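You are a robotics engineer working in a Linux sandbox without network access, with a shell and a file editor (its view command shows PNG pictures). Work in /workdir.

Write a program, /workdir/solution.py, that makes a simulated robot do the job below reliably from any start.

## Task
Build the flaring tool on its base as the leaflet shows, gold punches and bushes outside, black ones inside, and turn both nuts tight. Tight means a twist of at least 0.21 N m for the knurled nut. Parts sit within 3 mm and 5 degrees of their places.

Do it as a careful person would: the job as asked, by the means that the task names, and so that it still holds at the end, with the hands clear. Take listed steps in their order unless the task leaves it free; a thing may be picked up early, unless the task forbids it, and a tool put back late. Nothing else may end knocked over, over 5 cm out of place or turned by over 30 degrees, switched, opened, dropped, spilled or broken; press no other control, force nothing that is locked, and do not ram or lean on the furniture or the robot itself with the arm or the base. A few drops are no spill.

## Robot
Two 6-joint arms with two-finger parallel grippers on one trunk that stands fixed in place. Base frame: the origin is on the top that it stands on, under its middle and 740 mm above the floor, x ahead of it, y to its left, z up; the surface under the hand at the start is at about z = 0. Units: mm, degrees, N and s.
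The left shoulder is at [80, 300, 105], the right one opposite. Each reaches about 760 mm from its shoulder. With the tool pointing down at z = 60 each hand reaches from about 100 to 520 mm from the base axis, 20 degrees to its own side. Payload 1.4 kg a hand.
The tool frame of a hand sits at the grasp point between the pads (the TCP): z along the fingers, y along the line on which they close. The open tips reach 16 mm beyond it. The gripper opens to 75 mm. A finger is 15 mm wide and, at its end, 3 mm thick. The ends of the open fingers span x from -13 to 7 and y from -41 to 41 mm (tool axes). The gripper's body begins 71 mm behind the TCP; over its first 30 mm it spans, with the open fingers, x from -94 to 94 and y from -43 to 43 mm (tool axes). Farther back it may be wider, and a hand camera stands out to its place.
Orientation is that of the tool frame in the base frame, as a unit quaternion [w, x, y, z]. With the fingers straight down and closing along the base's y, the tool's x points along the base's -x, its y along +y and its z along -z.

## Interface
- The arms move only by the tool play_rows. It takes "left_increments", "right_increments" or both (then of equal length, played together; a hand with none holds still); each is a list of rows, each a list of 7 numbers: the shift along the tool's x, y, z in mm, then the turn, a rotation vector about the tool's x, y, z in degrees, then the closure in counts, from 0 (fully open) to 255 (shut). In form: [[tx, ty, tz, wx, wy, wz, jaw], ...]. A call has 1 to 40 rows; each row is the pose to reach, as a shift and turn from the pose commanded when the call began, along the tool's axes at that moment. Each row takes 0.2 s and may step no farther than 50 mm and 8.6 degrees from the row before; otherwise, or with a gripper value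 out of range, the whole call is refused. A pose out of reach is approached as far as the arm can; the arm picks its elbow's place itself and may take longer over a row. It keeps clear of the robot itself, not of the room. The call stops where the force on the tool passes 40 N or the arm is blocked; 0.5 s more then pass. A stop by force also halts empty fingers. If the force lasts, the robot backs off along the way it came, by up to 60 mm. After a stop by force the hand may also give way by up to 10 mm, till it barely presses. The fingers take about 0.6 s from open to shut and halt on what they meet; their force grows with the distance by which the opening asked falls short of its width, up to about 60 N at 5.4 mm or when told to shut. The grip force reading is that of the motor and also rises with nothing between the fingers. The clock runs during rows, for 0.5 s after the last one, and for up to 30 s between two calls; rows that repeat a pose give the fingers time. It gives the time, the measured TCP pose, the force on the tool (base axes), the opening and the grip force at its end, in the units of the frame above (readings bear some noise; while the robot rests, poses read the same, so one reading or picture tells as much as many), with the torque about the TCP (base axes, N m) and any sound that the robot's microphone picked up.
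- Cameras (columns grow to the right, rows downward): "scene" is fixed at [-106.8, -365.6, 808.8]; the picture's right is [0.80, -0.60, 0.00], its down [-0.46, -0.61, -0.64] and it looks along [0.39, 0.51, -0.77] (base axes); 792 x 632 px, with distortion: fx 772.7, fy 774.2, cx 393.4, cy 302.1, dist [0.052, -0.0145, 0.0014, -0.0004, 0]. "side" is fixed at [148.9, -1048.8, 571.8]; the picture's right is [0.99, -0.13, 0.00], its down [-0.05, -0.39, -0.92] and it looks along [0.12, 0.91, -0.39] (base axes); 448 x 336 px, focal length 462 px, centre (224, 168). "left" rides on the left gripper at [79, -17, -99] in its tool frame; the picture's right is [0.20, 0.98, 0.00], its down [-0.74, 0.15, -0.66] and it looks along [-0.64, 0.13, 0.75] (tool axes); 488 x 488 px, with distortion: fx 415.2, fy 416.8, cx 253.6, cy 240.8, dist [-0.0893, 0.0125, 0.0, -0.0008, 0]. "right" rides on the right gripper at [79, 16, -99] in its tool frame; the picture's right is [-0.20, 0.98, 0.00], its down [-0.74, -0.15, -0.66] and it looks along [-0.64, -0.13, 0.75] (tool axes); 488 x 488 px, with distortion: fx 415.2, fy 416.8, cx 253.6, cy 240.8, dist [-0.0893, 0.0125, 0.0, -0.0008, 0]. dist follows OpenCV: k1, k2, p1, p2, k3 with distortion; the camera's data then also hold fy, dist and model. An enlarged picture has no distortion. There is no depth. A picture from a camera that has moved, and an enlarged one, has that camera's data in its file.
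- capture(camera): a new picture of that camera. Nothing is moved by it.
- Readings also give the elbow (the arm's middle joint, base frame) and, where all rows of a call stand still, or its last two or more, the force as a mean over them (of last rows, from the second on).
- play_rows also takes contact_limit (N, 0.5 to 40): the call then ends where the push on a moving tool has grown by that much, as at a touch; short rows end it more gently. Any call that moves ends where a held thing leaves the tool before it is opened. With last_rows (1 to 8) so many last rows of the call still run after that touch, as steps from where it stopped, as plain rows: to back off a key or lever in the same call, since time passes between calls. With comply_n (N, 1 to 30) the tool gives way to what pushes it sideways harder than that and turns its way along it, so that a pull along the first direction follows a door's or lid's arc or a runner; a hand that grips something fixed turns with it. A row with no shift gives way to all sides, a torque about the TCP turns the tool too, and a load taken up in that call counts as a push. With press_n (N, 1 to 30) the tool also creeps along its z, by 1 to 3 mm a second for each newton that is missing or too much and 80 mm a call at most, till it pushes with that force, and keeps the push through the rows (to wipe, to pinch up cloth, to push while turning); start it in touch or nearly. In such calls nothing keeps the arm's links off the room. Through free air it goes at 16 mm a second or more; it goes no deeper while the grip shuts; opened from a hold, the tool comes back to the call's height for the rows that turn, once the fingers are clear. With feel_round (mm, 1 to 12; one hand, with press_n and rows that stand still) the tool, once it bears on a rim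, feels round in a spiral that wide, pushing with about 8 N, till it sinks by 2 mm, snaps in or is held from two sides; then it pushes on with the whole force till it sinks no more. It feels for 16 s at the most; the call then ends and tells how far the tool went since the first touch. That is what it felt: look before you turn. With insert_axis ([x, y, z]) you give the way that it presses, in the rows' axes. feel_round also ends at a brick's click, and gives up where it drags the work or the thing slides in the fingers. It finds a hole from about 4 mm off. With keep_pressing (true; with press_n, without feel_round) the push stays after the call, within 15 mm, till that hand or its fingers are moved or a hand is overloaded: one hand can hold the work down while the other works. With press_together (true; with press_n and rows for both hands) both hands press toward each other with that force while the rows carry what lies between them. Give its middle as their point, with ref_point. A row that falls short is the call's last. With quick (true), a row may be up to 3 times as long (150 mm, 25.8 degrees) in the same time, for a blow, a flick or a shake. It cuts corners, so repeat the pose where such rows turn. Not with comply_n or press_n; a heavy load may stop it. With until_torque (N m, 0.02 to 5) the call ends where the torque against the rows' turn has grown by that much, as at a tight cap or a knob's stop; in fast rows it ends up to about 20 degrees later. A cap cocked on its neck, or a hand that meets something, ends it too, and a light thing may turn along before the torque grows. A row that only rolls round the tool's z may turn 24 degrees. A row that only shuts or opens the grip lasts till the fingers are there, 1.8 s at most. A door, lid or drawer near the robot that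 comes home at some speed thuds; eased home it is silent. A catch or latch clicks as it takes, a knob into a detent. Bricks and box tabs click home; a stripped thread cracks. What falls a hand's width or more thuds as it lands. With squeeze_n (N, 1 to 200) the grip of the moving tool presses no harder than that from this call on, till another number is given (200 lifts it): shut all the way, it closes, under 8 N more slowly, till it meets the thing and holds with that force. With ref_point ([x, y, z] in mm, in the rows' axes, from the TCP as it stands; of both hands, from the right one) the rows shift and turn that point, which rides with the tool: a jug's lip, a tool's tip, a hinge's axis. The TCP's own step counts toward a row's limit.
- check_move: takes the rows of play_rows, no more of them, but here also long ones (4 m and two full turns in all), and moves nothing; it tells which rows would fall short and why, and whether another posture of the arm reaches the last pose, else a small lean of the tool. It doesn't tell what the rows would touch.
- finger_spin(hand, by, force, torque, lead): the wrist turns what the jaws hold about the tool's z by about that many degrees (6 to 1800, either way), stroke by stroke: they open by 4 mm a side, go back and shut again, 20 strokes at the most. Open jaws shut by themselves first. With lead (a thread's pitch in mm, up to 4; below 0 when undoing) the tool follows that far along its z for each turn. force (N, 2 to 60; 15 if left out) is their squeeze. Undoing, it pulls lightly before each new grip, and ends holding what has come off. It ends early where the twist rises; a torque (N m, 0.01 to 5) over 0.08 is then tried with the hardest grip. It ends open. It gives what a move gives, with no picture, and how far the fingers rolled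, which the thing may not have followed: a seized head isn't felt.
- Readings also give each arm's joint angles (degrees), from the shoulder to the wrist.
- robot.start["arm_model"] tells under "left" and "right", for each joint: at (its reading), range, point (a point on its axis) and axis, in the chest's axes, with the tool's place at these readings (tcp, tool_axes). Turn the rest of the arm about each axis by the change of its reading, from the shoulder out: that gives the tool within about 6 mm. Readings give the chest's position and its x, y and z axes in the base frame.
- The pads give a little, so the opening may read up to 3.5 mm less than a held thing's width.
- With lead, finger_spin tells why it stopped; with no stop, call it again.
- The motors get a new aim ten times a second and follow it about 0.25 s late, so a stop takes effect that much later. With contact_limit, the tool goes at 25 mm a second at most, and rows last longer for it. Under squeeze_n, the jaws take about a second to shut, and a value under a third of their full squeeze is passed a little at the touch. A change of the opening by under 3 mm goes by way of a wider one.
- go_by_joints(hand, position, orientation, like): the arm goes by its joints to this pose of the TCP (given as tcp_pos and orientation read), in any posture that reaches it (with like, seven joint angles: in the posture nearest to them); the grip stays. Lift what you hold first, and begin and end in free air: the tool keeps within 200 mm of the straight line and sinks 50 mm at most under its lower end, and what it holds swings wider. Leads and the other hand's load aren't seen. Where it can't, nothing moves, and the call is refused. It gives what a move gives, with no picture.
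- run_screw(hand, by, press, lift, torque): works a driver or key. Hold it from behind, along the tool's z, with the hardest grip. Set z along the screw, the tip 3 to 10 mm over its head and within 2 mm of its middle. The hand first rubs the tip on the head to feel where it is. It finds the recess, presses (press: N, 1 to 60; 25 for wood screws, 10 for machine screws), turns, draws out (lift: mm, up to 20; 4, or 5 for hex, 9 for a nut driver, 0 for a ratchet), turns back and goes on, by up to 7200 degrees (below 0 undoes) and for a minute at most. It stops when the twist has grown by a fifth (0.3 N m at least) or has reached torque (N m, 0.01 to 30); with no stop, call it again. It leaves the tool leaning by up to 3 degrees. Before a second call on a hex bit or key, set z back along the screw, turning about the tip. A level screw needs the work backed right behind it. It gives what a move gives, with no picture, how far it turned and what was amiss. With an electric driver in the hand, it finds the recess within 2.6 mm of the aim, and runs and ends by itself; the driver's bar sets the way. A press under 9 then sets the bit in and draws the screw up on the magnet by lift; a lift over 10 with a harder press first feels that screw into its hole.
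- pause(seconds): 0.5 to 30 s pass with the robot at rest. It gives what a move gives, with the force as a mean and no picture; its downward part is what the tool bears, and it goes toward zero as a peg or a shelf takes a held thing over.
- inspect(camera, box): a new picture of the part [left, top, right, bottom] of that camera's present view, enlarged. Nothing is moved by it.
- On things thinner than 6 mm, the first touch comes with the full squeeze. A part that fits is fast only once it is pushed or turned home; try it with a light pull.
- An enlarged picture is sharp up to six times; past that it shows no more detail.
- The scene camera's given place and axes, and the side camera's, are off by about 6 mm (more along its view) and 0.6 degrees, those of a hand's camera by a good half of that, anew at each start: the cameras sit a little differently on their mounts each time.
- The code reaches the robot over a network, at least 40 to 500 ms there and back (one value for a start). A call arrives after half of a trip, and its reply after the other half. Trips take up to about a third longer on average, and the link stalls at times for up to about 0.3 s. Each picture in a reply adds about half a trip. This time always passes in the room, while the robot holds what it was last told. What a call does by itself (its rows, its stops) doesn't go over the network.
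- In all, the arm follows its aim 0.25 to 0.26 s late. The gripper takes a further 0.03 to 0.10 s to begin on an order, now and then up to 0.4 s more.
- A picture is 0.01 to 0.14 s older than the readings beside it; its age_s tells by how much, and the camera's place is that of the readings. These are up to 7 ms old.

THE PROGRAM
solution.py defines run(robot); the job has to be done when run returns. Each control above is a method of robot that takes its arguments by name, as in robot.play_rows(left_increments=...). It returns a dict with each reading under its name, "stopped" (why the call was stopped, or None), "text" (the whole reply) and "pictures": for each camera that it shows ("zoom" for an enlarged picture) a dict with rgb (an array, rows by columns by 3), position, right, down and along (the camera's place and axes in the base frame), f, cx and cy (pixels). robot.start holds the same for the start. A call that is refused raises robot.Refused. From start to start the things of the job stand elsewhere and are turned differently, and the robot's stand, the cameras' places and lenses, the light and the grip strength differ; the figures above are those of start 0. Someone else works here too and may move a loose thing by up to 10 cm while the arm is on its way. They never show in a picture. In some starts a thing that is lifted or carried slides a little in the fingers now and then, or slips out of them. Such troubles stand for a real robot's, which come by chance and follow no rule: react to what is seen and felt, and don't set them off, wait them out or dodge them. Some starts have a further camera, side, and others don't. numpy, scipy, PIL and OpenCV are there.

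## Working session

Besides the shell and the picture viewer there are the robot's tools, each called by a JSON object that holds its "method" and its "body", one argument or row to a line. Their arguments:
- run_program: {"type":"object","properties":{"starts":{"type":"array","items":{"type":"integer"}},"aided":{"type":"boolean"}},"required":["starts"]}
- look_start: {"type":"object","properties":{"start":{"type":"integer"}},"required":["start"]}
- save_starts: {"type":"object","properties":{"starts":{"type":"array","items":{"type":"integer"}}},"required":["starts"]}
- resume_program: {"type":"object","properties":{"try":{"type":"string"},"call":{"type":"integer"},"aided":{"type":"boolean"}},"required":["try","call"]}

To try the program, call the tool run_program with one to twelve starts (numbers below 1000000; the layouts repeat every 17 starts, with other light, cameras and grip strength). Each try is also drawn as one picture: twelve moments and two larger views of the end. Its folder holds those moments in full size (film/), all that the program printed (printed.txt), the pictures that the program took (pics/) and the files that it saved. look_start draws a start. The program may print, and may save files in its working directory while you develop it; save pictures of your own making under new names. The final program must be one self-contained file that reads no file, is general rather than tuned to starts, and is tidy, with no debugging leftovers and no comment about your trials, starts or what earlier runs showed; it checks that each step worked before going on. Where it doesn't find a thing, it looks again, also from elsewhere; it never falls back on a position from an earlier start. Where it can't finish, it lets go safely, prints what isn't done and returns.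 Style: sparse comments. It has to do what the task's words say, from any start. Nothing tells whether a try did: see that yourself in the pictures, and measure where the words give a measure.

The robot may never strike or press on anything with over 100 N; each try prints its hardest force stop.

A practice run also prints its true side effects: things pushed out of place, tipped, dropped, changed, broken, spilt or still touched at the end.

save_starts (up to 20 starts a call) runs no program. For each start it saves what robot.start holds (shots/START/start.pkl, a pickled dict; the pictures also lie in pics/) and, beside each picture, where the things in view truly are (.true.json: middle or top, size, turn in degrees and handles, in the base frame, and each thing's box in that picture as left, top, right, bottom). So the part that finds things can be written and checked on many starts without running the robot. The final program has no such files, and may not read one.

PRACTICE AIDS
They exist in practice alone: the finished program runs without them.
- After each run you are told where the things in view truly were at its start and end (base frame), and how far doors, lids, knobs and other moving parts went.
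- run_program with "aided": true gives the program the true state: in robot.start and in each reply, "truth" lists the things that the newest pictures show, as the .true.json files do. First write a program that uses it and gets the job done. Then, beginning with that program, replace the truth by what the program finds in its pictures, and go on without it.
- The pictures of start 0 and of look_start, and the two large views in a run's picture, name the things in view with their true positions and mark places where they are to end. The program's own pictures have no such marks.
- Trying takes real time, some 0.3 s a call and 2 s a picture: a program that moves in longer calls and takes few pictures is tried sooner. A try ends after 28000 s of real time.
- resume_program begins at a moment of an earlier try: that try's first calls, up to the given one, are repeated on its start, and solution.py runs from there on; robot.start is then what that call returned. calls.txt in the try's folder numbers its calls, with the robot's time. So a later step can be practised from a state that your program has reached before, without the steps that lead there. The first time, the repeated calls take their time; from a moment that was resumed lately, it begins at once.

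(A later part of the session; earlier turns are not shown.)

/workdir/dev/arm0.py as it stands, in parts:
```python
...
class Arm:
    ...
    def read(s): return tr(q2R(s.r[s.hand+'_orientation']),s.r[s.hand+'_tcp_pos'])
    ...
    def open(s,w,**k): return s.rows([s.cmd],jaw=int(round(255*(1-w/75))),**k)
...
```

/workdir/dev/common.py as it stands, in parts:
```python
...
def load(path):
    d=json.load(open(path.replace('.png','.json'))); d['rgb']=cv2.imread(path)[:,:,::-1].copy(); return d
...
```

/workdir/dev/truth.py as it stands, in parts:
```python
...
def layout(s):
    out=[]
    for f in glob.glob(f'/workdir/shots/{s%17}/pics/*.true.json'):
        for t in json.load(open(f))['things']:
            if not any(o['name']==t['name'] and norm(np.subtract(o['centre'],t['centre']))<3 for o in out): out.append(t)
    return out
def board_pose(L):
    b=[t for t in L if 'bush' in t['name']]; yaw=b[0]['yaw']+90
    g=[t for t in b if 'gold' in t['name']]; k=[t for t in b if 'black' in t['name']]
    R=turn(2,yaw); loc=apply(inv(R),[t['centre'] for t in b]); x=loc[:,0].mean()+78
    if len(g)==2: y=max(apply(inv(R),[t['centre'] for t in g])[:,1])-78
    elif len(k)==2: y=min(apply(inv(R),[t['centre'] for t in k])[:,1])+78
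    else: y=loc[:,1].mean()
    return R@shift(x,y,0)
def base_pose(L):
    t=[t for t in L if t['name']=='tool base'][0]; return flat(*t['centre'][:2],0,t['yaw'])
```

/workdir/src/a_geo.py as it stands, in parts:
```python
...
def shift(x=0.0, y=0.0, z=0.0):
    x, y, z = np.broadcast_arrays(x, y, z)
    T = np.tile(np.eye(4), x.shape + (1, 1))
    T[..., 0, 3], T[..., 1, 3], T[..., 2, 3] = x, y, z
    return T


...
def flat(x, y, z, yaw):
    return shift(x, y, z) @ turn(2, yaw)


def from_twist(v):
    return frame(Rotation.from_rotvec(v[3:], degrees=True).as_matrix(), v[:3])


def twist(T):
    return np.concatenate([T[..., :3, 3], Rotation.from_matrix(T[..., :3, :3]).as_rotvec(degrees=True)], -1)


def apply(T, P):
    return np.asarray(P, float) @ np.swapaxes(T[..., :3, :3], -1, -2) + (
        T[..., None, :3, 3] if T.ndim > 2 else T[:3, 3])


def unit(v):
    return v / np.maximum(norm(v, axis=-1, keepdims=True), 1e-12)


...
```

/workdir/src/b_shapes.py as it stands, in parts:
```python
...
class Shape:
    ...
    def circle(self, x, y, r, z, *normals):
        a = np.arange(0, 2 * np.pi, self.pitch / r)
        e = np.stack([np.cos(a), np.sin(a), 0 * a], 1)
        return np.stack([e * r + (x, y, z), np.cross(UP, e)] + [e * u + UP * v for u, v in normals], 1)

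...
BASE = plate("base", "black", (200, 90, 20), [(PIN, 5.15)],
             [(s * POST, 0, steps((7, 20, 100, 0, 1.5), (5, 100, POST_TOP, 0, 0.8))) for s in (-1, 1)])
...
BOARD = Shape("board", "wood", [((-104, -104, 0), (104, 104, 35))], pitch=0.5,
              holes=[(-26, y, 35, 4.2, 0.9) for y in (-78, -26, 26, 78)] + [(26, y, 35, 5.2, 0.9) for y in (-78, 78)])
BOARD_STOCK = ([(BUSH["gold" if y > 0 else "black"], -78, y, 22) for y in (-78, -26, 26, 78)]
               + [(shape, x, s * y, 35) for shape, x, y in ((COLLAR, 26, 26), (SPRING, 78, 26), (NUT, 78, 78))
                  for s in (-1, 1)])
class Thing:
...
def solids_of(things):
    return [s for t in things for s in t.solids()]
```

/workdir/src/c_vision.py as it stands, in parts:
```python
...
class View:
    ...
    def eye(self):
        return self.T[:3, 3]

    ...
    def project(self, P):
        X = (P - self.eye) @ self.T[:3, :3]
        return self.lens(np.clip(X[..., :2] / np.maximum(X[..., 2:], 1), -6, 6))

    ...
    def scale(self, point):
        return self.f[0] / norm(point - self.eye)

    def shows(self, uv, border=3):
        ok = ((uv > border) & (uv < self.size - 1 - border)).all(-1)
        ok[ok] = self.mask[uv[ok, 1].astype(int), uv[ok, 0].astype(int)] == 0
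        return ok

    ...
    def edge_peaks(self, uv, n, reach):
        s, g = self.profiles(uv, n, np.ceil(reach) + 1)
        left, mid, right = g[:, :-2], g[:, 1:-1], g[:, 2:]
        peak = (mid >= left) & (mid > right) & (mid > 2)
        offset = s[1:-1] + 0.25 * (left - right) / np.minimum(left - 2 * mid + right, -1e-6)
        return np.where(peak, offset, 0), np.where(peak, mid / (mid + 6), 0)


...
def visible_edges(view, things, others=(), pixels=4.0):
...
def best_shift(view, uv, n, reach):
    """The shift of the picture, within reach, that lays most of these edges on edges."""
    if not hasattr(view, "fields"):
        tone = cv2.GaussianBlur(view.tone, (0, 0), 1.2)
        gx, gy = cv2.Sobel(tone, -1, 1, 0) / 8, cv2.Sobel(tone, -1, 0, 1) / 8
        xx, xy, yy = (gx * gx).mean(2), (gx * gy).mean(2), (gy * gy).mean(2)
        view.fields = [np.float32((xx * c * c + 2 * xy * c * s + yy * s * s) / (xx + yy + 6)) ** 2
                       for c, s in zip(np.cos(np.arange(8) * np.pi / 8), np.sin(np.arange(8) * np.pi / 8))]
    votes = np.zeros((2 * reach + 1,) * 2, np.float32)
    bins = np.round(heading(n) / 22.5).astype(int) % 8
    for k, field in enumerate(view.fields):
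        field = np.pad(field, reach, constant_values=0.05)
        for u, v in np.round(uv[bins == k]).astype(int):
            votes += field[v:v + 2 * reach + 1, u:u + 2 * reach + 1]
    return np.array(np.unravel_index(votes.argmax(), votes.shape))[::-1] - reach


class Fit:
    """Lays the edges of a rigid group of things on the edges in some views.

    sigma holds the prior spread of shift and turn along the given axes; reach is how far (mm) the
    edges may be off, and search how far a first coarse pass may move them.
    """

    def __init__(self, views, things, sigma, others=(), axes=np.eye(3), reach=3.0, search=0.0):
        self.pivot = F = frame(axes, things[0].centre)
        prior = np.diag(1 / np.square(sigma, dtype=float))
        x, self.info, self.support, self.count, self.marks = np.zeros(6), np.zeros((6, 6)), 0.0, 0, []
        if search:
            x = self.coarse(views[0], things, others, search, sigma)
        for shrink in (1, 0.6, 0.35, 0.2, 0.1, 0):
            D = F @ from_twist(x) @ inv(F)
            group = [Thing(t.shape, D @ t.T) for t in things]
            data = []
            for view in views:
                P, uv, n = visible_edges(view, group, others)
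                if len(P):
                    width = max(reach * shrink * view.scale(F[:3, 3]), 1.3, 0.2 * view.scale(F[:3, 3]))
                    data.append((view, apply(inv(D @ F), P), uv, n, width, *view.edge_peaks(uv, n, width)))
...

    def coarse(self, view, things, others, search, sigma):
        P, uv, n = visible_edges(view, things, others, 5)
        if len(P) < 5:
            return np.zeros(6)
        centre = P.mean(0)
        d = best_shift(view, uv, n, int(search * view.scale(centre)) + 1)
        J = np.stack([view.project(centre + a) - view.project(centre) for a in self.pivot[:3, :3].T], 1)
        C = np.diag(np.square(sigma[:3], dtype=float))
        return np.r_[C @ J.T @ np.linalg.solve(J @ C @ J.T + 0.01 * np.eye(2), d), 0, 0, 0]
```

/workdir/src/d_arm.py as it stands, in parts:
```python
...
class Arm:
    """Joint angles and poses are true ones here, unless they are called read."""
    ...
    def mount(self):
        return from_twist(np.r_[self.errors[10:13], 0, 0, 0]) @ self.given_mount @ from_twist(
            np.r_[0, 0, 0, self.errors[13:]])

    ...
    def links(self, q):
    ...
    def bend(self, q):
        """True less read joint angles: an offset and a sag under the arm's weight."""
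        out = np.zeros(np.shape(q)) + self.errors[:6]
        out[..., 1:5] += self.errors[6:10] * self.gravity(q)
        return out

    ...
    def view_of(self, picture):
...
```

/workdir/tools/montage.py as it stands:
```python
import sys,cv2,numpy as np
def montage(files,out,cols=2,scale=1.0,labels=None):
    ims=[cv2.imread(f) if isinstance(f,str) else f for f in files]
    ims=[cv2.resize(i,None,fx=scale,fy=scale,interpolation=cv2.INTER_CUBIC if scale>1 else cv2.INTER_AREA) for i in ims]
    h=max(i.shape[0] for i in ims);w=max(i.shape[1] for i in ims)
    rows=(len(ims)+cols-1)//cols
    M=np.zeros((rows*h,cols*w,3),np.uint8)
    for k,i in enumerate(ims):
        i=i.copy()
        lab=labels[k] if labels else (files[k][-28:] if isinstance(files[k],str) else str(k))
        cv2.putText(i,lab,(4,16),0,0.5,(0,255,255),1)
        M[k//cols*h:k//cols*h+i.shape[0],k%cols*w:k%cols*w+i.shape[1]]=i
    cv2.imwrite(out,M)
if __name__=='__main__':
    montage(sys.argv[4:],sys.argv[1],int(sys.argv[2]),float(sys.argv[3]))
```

View /workdir/viz/m1.png

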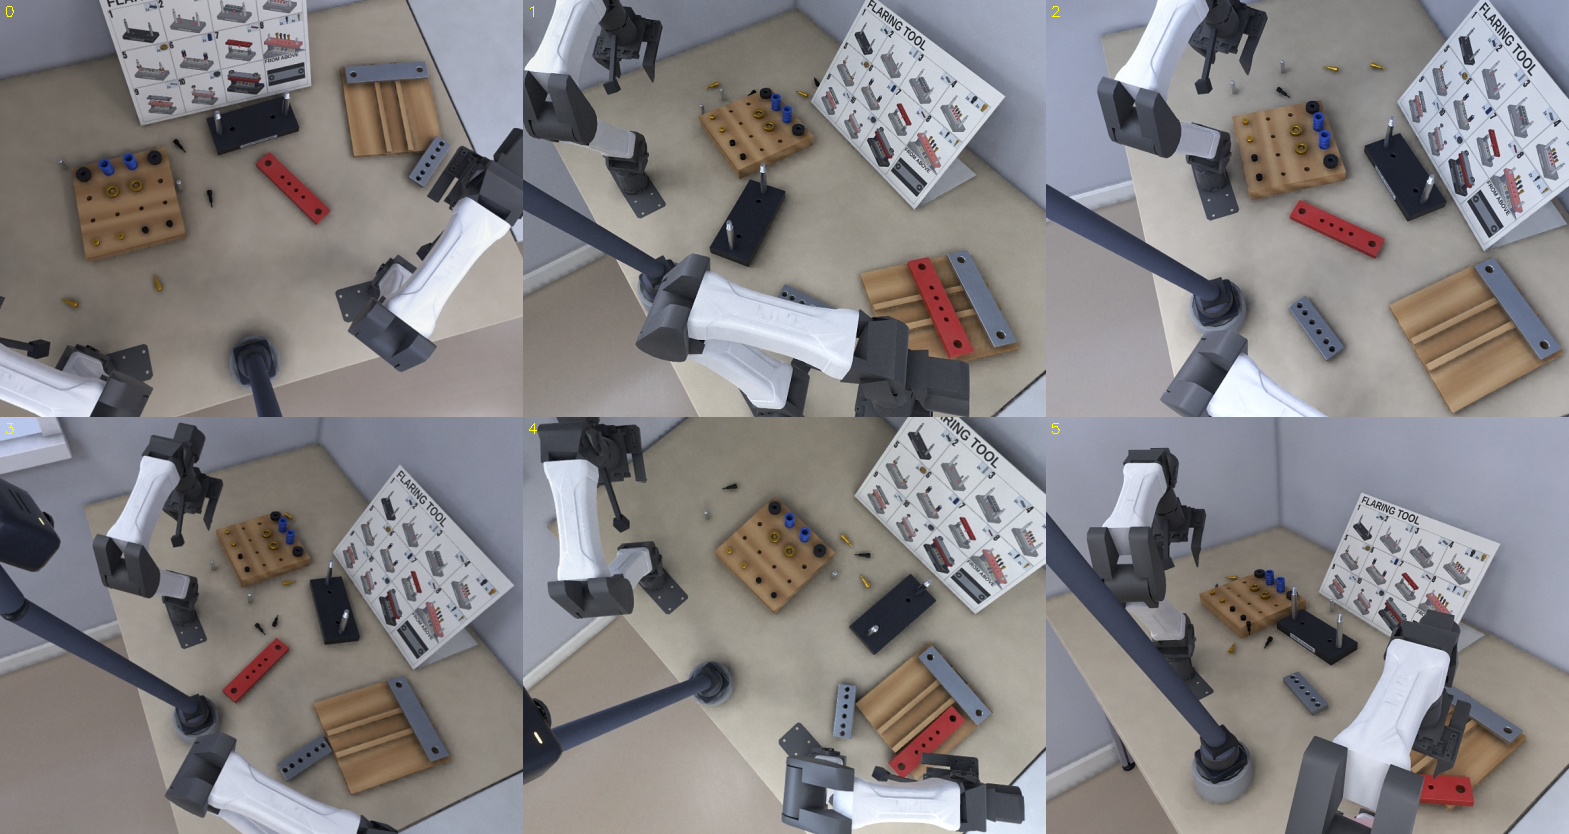

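View /workdir/viz/m2.png

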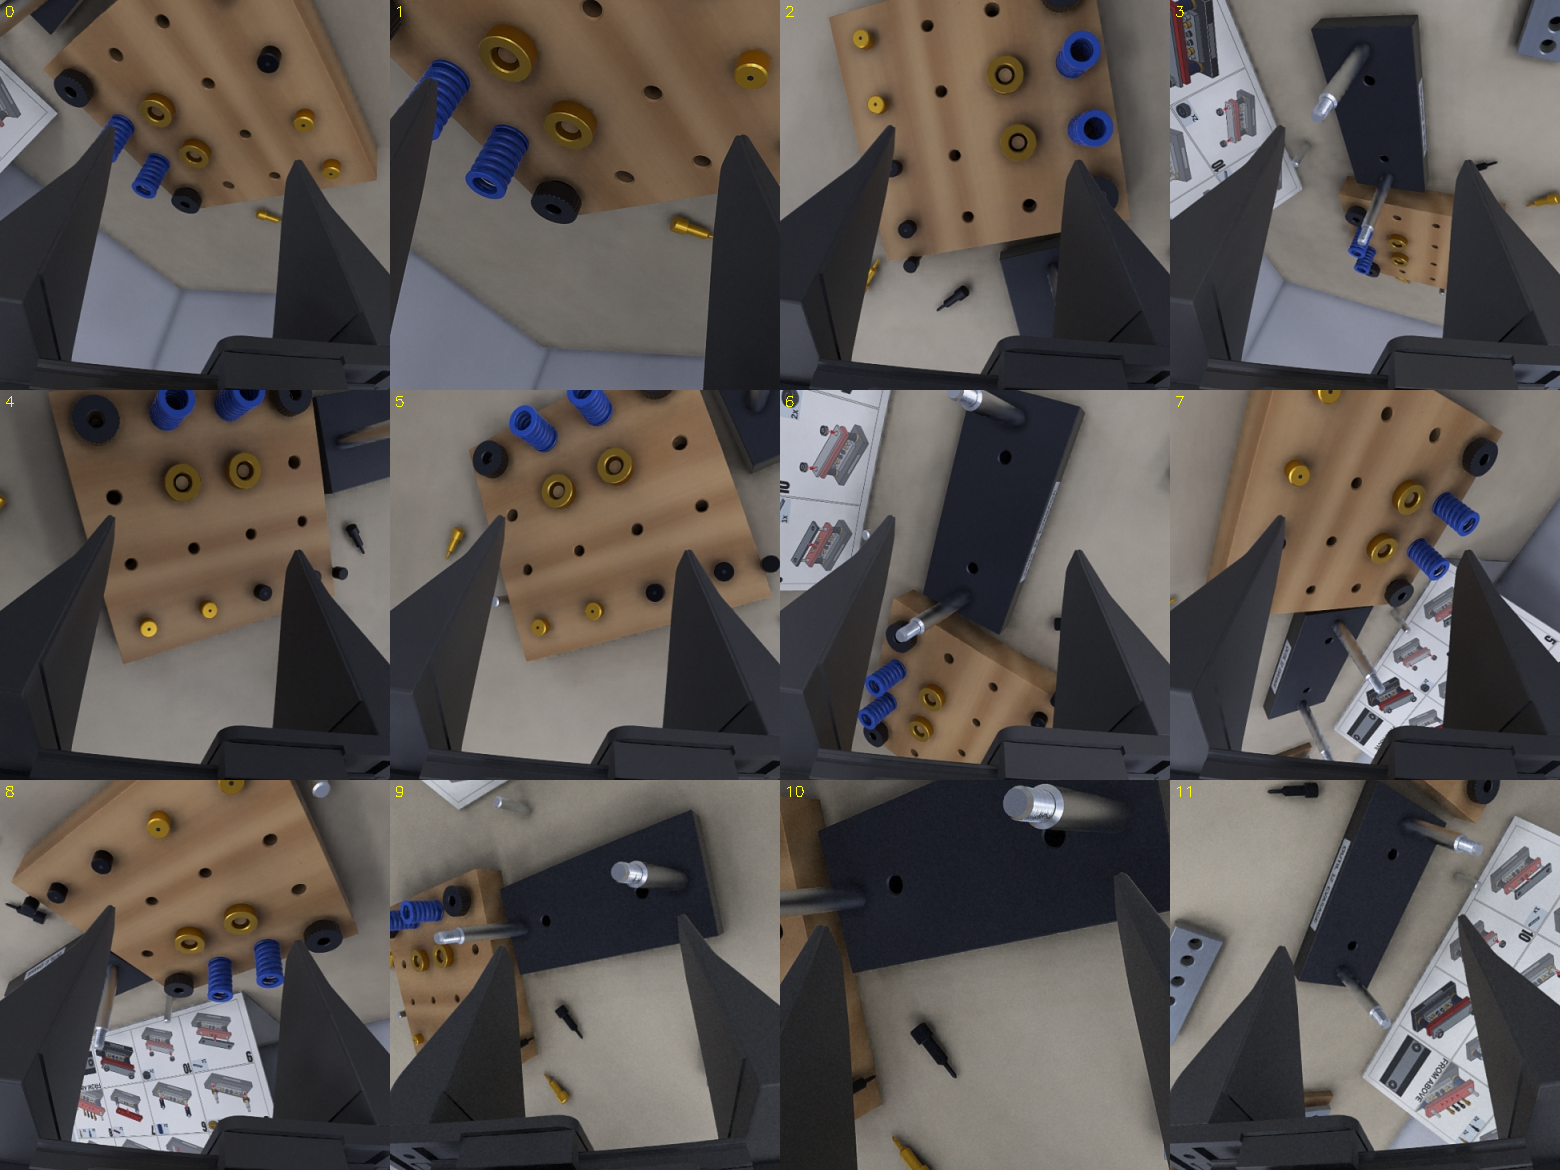

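```bash
cd /workdir/src; python - <<'E'
import re
s=open('c_vision.py').read()
s=s.replace('''    return np.array(np.unravel_index(votes.argmax(), votes.shape))[::-1] - reach
''','''    return votes.max(), np.array(np.unravel_index(votes.argmax(), votes.shape))[::-1] - reach
''')
s=s.replace('''    edges may be off, and search how far a first coarse pass may move them.
''','''    edges may be off; search (mm) and spin (degrees) are how far a coarse pass may move them first.
''').replace("reach=3.0, search=0.0):","reach=3.0, search=0.0, spin=0.0):").replace("others, search, sigma)\n        for","others, search, spin, sigma)\n        for")
i=s.index("    def coarse(")
s=s[:i]+'''    def coarse(self, view, things, others, search, spin, sigma):
        F, C = self.pivot, np.square(sigma, dtype=float)
        axis = unit((view.eye - F[:3, 3]) @ F[:3, :3] * C[3:])
        best = (0, np.zeros(6))
        for a in np.linspace(-spin, spin, 1 + 2 * int(spin / 1.5)):
            D = F @ from_twist(np.r_[0, 0, 0, a * axis]) @ inv(F)
            P, uv, n = visible_edges(view, [Thing(t.shape, D @ t.T) for t in things], others, 5)
            if len(P) > 5:
                centre = P.mean(0)
                votes, d = best_shift(view, uv, n, int(search * view.scale(centre)) + 1)
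                J = (view.project(centre + F[:3, :3].T) - view.project(centre)).T
                move = C[:3] * (J.T @ np.linalg.solve(J * C[:3] @ J.T + 0.01 * np.eye(2), d))
                best = max(best, (votes / len(P), np.r_[move, a * axis]), key=lambda b: b[0])
        return best[1]
'''
open('c_vision.py','w').write(s)
E
cat > f_calib.py <<'E'
from e_paths import *


# ---------------------------------------------------------------- calibration

ERROR_SPREAD = np.r_[[2.0] * 6, 0.1, 0.15, 0.6, 0.6, [3.0] * 3, [0.4] * 3]
ARM_NOISE = np.r_[[0.5] * 3, [0.12] * 3]


class Calibration:
    """Finds joint offsets, sag and camera mounts from views of things that lie flat on the table."""

    def __init__(self, arms):
        self.arms, self.marks, self.sights = arms, [], []
        self.centre = {arm: np.zeros(16) for arm in arms}
        self.spread = {arm: ERROR_SPREAD.copy() for arm in arms}

    def landmark(self, T):
        self.marks.append((twist(T)[[0, 1, 5]],) * 2)
        return len(self.marks) - 1

    def pose(self, mark):
        x, y, yaw = self.marks[mark][1]
        return flat(x, y, 0, yaw)

    def add(self, view, mark, fit):
        seen = fit.move @ fit.pivot
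        lever = np.eye(6)
        lever[:3, 3:] = np.radians(np.cross(np.eye(3), seen[:3, 3] - view.tool[:3, 3])).T
        C = inv(fit.info + 1e-3 * np.eye(6)) + lever * ARM_NOISE ** 2 @ lever.T
        self.sights.append((view.arm, view.arm.solve(view.read), mark, inv(view.T) @ seen, inv(fit.T) @ seen,
                            np.linalg.cholesky(inv(C)).T))

    def misfit(self, x):
        marks = x[32:].reshape(-1, 3)
        out = []
        for arm, errors in zip(self.arms, x[:32].reshape(2, 16)):
            arm.errors = errors
            own = [s[1:] for s in self.sights if s[0] is arm]
            if own:
                q, mark, seen, offset, weight = map(np.array, zip(*own))
                T = flat(*marks[mark, :2].T, 0, marks[mark, 2]) @ offset
                d = twist(inv(arm.links(q + arm.bend(q))[-1] @ arm.mount @ seen) @ T)
                out.append((weight @ d[..., None])[..., 0])
        return np.concatenate(out)

    def solve(self):
        centre = np.concatenate([self.centre[a] for a in self.arms] + [m[0] for m in self.marks])
        prior = 1 / np.concatenate([self.spread[a] for a in self.arms] + [(15, 15, 2)] * len(self.marks)) ** 2
        x = np.concatenate([a.errors for a in self.arms] + [m[1] for m in self.marks])
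        for k in range(4):
            r = self.misfit(x)
            weight = np.repeat(1 / (1 + (r * r).sum(1) / 30) if k else np.ones(len(r)), 6)
            J = np.stack([(self.misfit(x + d) - r).ravel() for d in np.eye(len(x)) * 1e-3], 1) / 1e-3
            x = x - np.linalg.solve(J.T * weight @ J + np.diag(prior), J.T @ (weight * r.ravel()) + prior * (x - centre))
        self.marks = [(m[0], now) for m, now in zip(self.marks, x[32:].reshape(-1, 3))]
        return self.misfit(x)
E
cat > ../dev/draw.py <<'E'
import sys; sys.path[:0]=['/workdir/tools']
from montage import montage
import cv2,numpy as np
def draw(view,fits=(),scale=1.0,gain=1.0,mask=False):
    im=view.rgb[:,:,::-1]
    if gain!=1: im=np.uint8(255*(im/255.)**(1/gain))
    im=im.copy()
    if mask: im[cv2.morphologyEx(view.mask,cv2.MORPH_GRADIENT,np.ones((2,2)))>0]=(255,0,255)
    im=cv2.resize(im,None,fx=scale,fy=scale,interpolation=cv2.INTER_CUBIC)
    for f in fits:
        for v,uv,w in f.marks:
            if v is view:
                for p,k in zip(uv,w):
                    q=(p+.5)*scale-.5; cv2.circle(im,(int(round(q[0])),int(round(q[1]))),0 if scale<1.5 else 1,(0,255,0) if k>.15 else (0,0,255),-1)
    return im
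E
cat > ../dev/t_cal.py <<'E'
import sys,time; sys.path[:0]=['/workdir/dev','/workdir/src']
from truth import *
from f_calib import *
from draw import *
np.set_printoptions(linewidth=200,suppress=True,precision=2)
def calibrate(f,show=False):
    s=int(f.split('start')[1].split('/')[0]); st,L=pickle.load(open(f,'rb'))
    class R: start=st
    arms={h:Arm(R,h) for h in ('left','right')}; cal=Calibration(list(arms.values())); lay=layout(s)
    mb=cal.landmark(board_pose(lay)); ma=cal.landmark(base_pose(lay)); ims=[]; n={'left':0,'right':0}; t0=time.time()
    for tag,h,r,p,aim in L:
        if tag!='cal': continue
        a=arms[h]; a.reply=r; fits=[]
        for m in ((mb,ma) if h=='left' and n[h]%3!=2 else (ma,mb)):
            v=a.view_of(p); B=cal.pose(mb); groups={mb:[Thing(BOARD,B)]+[Thing(sh,B@shift(x,y,z)) for sh,x,y,z in BOARD_STOCK],ma:[Thing(BASE,cal.pose(ma))]}
            first=not any(x[0] is a for x in cal.sights)
            if not v.shows(v.project(groups[m][0].centre[None]))[0] and not first: continue
            fit=Fit([v],groups[m],(15,15,15,3,3,3),solids_of(groups[ma+mb-m]),reach=6 if n[h]<3 else 4,search=55 if first else 25 if n[h]<4 else 10,spin=6 if first else 3 if n[h]<4 else 0)
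            fits.append((v,fit))
            if show: print(h,m,round(fit.support,2),fit.count,twist(inv(fit.pivot)@fit.move@fit.pivot),fit.spread)
            if fit.support>0.45 and fit.count>150: cal.add(v,m,fit); cal.solve()
        n[h]+=1
        for v2,f2 in fits: f2.marks=[(v,)+m[1:] for m in f2.marks]
        ims.append(draw(v,[f2 for _,f2 in fits],mask=True))
    r=cal.solve()
    print(s,'chi2',(r*r).sum(1).round(0),round(time.time()-t0,1))
    for a in arms.values(): print('  ',a.errors,a.mount[:3,3])
    print('  ',[m[1]-m[0] for m in cal.marks])
    if show: montage(ims[:12],'/workdir/viz/m1.png',4,0.8)
    return arms,cal,L
if __name__=='__main__':
    for f in sys.argv[1:]: calibrate(f,len(sys.argv)==2)
E
cd ..; python dev/t_cal.py runs/014_start14/log.pkl
```

```text
left 0 0.63 947 [-3.    7.45 11.25 -0.24 -0.69  3.51] [0.27 0.14 0.34 0.2  0.21 0.12]
left 0 0.71 831 [  6.26 -12.92   1.73  -0.33  -2.18  -0.65] [0.12 0.16 0.34 0.2  0.24 0.1 ]
left 1 0.69 518 [ -8.26 -13.02  -3.8   -1.98  -0.13   0.8 ] [0.65 0.24 0.69 0.19 0.22 0.14]
left 0 0.63 420 [ 3.97 -3.   -1.12  0.38  0.35 -0.28] [2.87 1.89 1.73 0.5  0.47 0.28]
left 0 0.56 827 [ 0.54  1.47 -0.96  0.48  1.    0.83] [0.19 0.35 0.33 0.16 0.24 0.16]
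left 0 0.59 909 [-0.87  1.64 -0.67 -0.31  0.85  0.04] [0.21 0.17 0.35 0.24 0.21 0.11]
left 1 0.68 514 [-6.33 -1.63  2.59 -2.    0.21 -0.23] [0.29 0.25 0.47 0.24 0.26 0.18]
left 0 0.6 915 [-0.33  2.28  0.43  0.28  0.01  0.28] [0.33 0.14 0.34 0.19 0.21 0.12]
left 0 0.59 836 [ 1.31  0.89  1.46 -0.15  0.66 -0.1 ] [0.17 0.28 0.32 0.17 0.24 0.14]
right 1 0.72 593 [ 5.79 14.75  2.84  2.81 -2.24  0.2 ] [0.12 0.16 0.46 0.15 0.17 0.11]
right 1 0.76 539 [ 3.74 -0.12  7.39  1.49 -0.89  0.06] [0.21 0.18 0.47 0.19 0.22 0.11]
right 1 0.78 573 [-1.95 -2.38 -0.03  0.26 -0.01 -0.51] [0.2  0.29 0.4  0.24 0.2  0.21]
right 1 0.73 542 [ 1.98 -0.25  0.62 -0.83 -0.08  0.12] [0.25 0.21 0.42 0.21 0.22 0.14]
right 1 0.79 312 [ 2.82  1.08  0.1   0.09 -0.21  0.02] [0.9  0.58 0.99 0.22 0.17 0.14]
right 0 0.75 577 [ 3.44  2.11 -1.77  0.   -0.13  0.2 ] [1.43 1.33 1.01 0.28 0.3  0.27]
right 1 0.74 493 [ 0.96 -3.27 -2.8  -0.75 -0.55 -0.21] [0.29 0.18 0.69 0.26 0.35 0.15]
right 0 0.69 469 [ 2.98 -0.88 -1.49 -0.26  0.02 -0.13] [1.6  0.85 1.41 0.42 0.43 0.2 ]
right 1 0.77 394 [ 0.24 -0.17 -0.06  0.09 -0.27 -0.12] [0.69 0.45 0.73 0.16 0.17 0.12]
right 0 0.76 556 [ 0.42  0.03 -1.53 -0.21  0.    0.02] [1.22 1.2  0.87 0.26 0.27 0.24]
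right 1 0.78 423 [ 1.38 -0.38  2.1  -0.04 -0.07 -0.25] [0.21 0.35 0.56 0.27 0.24 0.26]
right 0 0.83 271 [ 2.12 -1.18  0.99  0.23  0.02 -0.03] [0.34 2.53 1.69 0.39 0.51 0.29]
14 chi2 [ 1. 23. 55. 13. 12.  6. 63.  3.  9. 24. 11. 11.  4.  5.  4.  5.  3.  2.  2.  6.  3.] 7.2
   [-0.18 -0.38  2.3   1.11  0.76  3.67 -0.01 -0.13  0.08 -0.53 -3.25 -0.53  4.97 -0.3   0.28  0.49] [ 75.82 -16.71 -94.91]
   [-0.59  0.11  0.44  2.88 -0.12 -0.3   0.06 -0.03  0.72  0.54  0.98 -1.1  -2.91 -0.17  0.02  0.06] [  80.37   15.13 -103.65]
   [array([-11.44,   0.03,  -0.11]), array([-10.68,   0.71,   0.25])]
```

View /workdir/viz/m1.png

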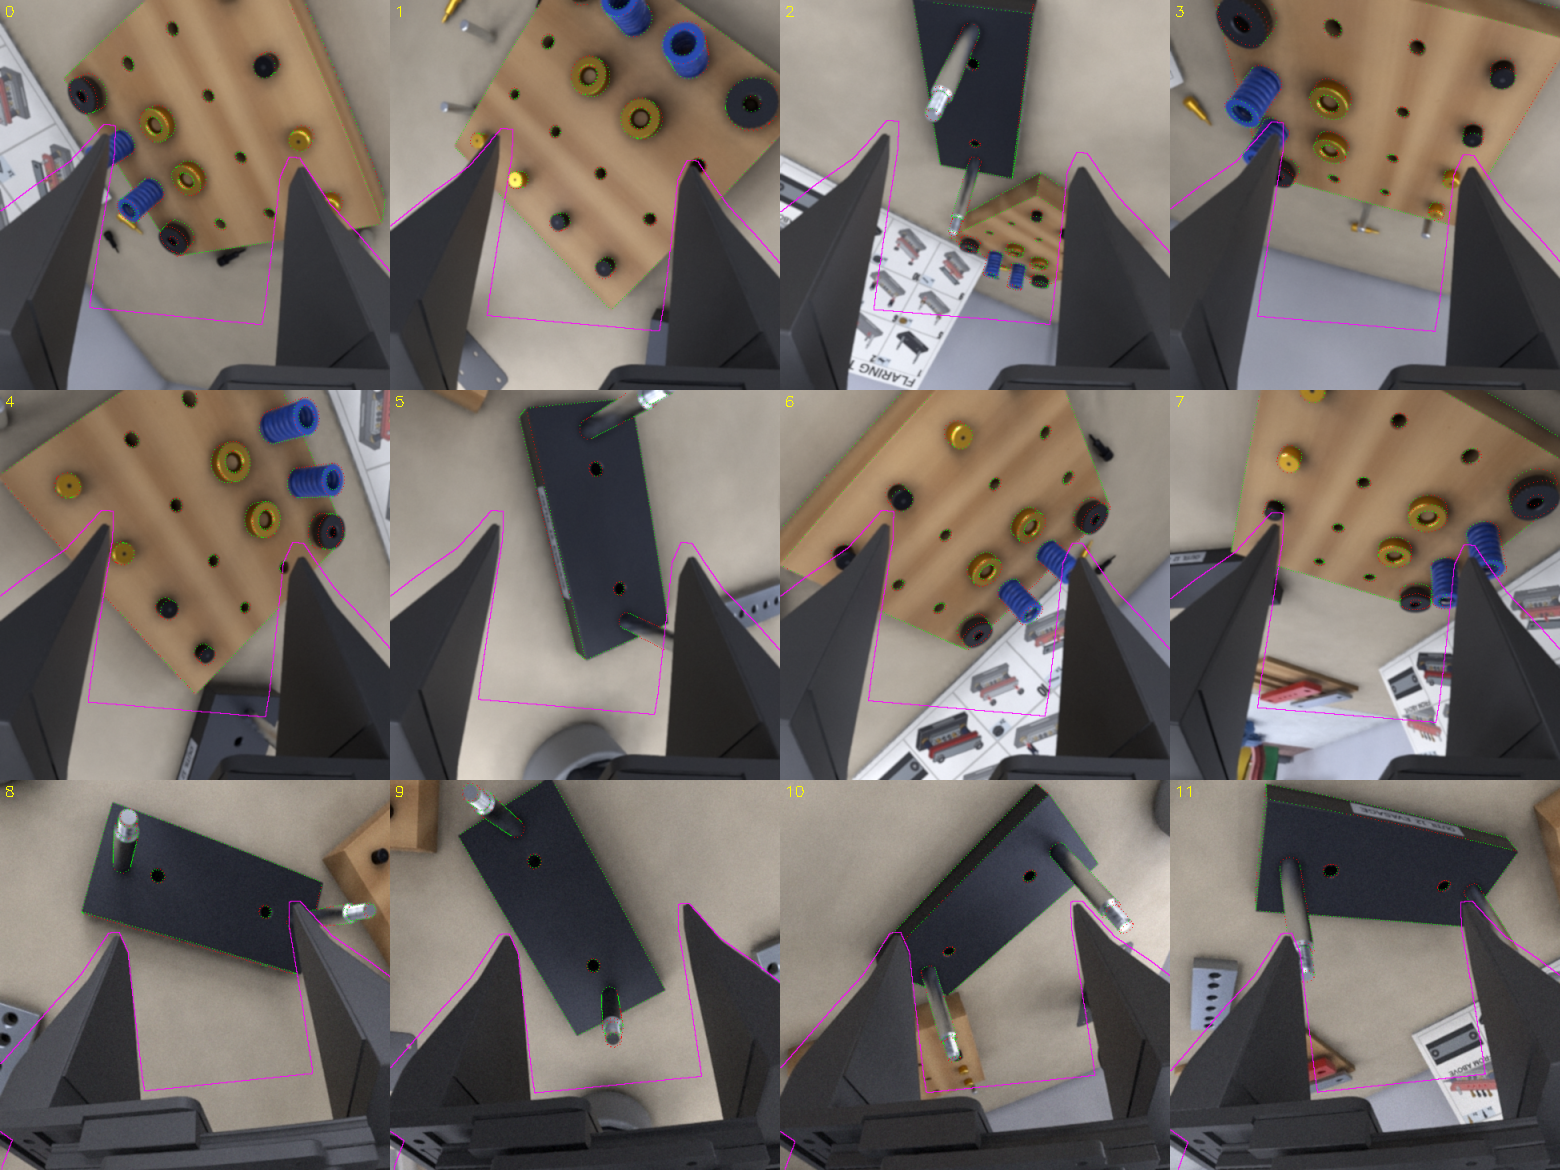

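```bash
cd /workdir; cat > /tmp/a.py <<'E'
import sys; sys.path[:0]=['/workdir/dev','/workdir/src']
from t_cal import *
from scipy.optimize import least_squares
from scipy.spatial import cKDTree
# silhouette points of fingers from run 006 (start 10, left) at openings 75/40/12
L=pickle.load(open('runs/006_start10/log.pkl','rb'))
st=pickle.load(open('shots/10/start.pkl','rb'))
class R: start=st
a=Arm(R,'left'); ims=[]
for t,r,p in L:
    if t=='fl' and 600<p['f']<700:
        a.reply=r; v=a.view_of(p); im=cv2.resize(np.uint8(255*(v.rgb[:,:,::-1]/255.)**0.6),None,fx=1.5,fy=1.5,interpolation=cv2.INTER_CUBIC)
        for s in (-1,1):
            for pts in ([(b,s*a.width/2,z) for z,b,t in FINGER],[(7,s*(a.width/2+t),z) for z,b,t in FINGER],[(7,s*(a.width/2),z) for z,b,t in FINGER]):
                uv=v.project(apply(v.tool,pts)); cv2.polylines(im,[np.int32((uv+.5)*1.5-.5)],False,(0,0,255))
        ims.append(im)
montage(ims[:2],'viz/m1.png',2,1)
E
python /tmp/a.py
```

```text
(no output)
```

View /workdir/viz/m1.png

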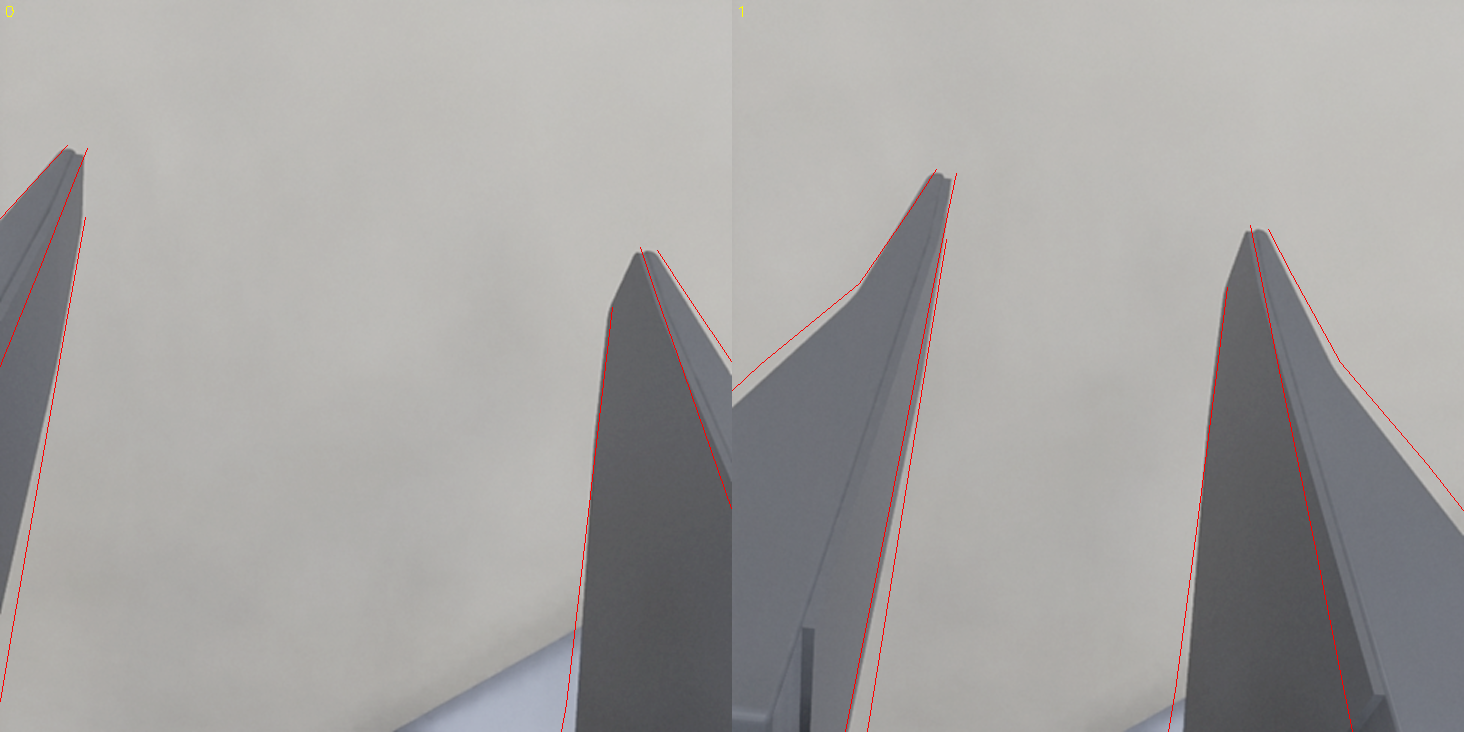

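```bash
cd /workdir; cat > /tmp/a.py <<'E'
import sys; sys.path[:0]=['/workdir/dev','/workdir/src']
from t_cal import *
from scipy.optimize import least_squares
data=[];mounts=[]
L=pickle.load(open('runs/006_start10/log.pkl','rb'))
class R: start=pickle.load(open('shots/10/start.pkl','rb'))
a=Arm(R,'left'); mounts.append(a.given_mount)
for t,r,p in L:
    if t=='fl' and 600<p['f']<700 and r['left_width']>20: data.append((0,r['left_width'],View(p)))
for f in sorted(glob.glob('runs/01[34]*/log.pkl')):
    st,L=pickle.load(open(f,'rb')); R.start=st
    for tag,h,r,p,aim in L:
        if tag=='tips': mounts.append(Arm(R,h).given_mount); data.append((len(mounts)-1,r[h+'_width'],View(p)))
V0=np.array([(-28,1,-10),(-13,0.3,6),(-3.7,0,16),(7,0,16),(7,2.3,16),(7,4.2,6),(7,7.5,-9)],float)
def pts(V,w):
    P=[];Tn=[]
    for s in (-1,1):
        U=(V+(0,w/2,0))*(1,s,1)
        for k,(a,b) in enumerate(zip(U,U[1:])):
            n=[8,6,6,4,10,10][k]; t=(np.arange(n)+1)/(n+1); P.append(a+(b-a)*t[:,None]); Tn.append(np.tile(unit(b-a),(n,1)))
    return np.concatenate(P),np.concatenate(Tn)
x=np.zeros(21+3*len(mounts))
def proj(x,i,w,v):
    v.T=shift(*x[21+3*i:24+3*i])@mounts[i]; P,t=pts(V0+x[:21].reshape(7,3),w); uv=v.project(P); return uv,unit(v.project(P+.05*t)-uv)[:,::-1]*(-1,1)
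for i,w,v in data:
    uv,n=proj(x,i,w,v); ok=v.shows(uv); _,d=best_shift(v,uv[ok],n[ok],45); x[21+3*i:24+3*i]=-mounts[i][:3,:2]@d*135/v.f[0]
for it,width in enumerate((8,6,4,3,2,2,1.5)):
    obs=[]
    for i,w,v in data:
        uv,n=proj(x,i,w,v); off,s=v.edge_peaks(uv,n,width); lk=s**3*np.exp(-2*(off/width)**2)*v.shows(uv)[:,None]; k=np.arange(len(uv)),lk.argmax(1); obs.append((uv+n*off[k][:,None],n,np.sqrt(lk[k])))
    def res(x):
        sg=np.full((7,3),0.7 if it>1 else 0.05); sg[3]=0.01; sg[2,1]=0.1; sg[4:,0]=0.2; sg[[0,1,5,6],2]=0.01
        return np.concatenate([((proj(x,i,w,v)[0]-o)*n).sum(1)*k for (i,w,v),(o,n,k) in zip(data,obs)]+[x[:21]/sg.ravel(),x[21:]/4])
    r=least_squares(res,x); x=r.x; print(np.sqrt((r.fun[:-len(x)]**2).mean()))
print(V0+x[:21].reshape(7,3)); print(np.c_[x[21:].reshape(-1,3),[m[:3,3] for m in mounts]+x[21:].reshape(-1,3)]); print(x[21:].reshape(-1,3).mean(0))
ims=[]
for i,w,v in data[:8]:
    im=np.uint8(255*(v.rgb[:,:,::-1]/255.)**0.6).copy()
    for p in proj(x,i,w,v)[0]: cv2.circle(im,tuple(int(round(k)) for k in p),0,(0,0,255),-1)
    ims.append(im[60:300])
montage(ims,'viz/m1.png',2,1.5)
E
python /tmp/a.py
```

```text
0.4922066797435694
0.40829291708992366
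0.30708081060068226
0.2789890613921695
0.2417513680882155
0.23817515082381577
0.20790843788445384
[[-27.61   0.77 -10.  ]
 [-13.06   0.     6.  ]
 [ -3.35   0.04  16.22]
 [  7.    -0.    16.  ]
 [  7.13   2.79  16.66]
 [  7.04   4.8    6.  ]
 [  6.98   7.38  -9.  ]]
[[   0.75    0.4     0.04   79.72  -16.09 -100.09]
 [  -1.88   -2.22    2.17   76.99  -18.9   -97.71]
 [   3.41   -0.49   -1.29   81.83   15.99 -102.3 ]
 [  -0.22    2.21   -0.04   77.65  -13.77  -98.72]
 [   2.94   -1.89    3.22   82.21   15.29  -97.48]
 [   1.35   -3.24    2.87   80.42  -19.42  -97.01]
 [   1.57   -1.44   -3.37   80.96   14.78 -104.11]
 [   0.78   -0.55    1.69   79.75  -17.34  -98.34]
 [   3.28   -0.54    0.01   81.58   15.99 -100.57]
 [  -1.05   -1.1    -0.59   77.76  -17.53 -100.32]
 [   0.17    3.24    2.18   78.53   19.13  -98.9 ]
 [   3.29   -1.27    2.97   82.36  -17.75  -96.79]
 [   1.67   -0.76    3.35   80.26   15.27  -97.32]
 [  -1.39   -0.59    1.64   77.98  -17.07  -98.28]
 [   3.72    2.12   -0.11   83.31   18.14 -101.14]]
[ 1.23 -0.41  0.98]
```

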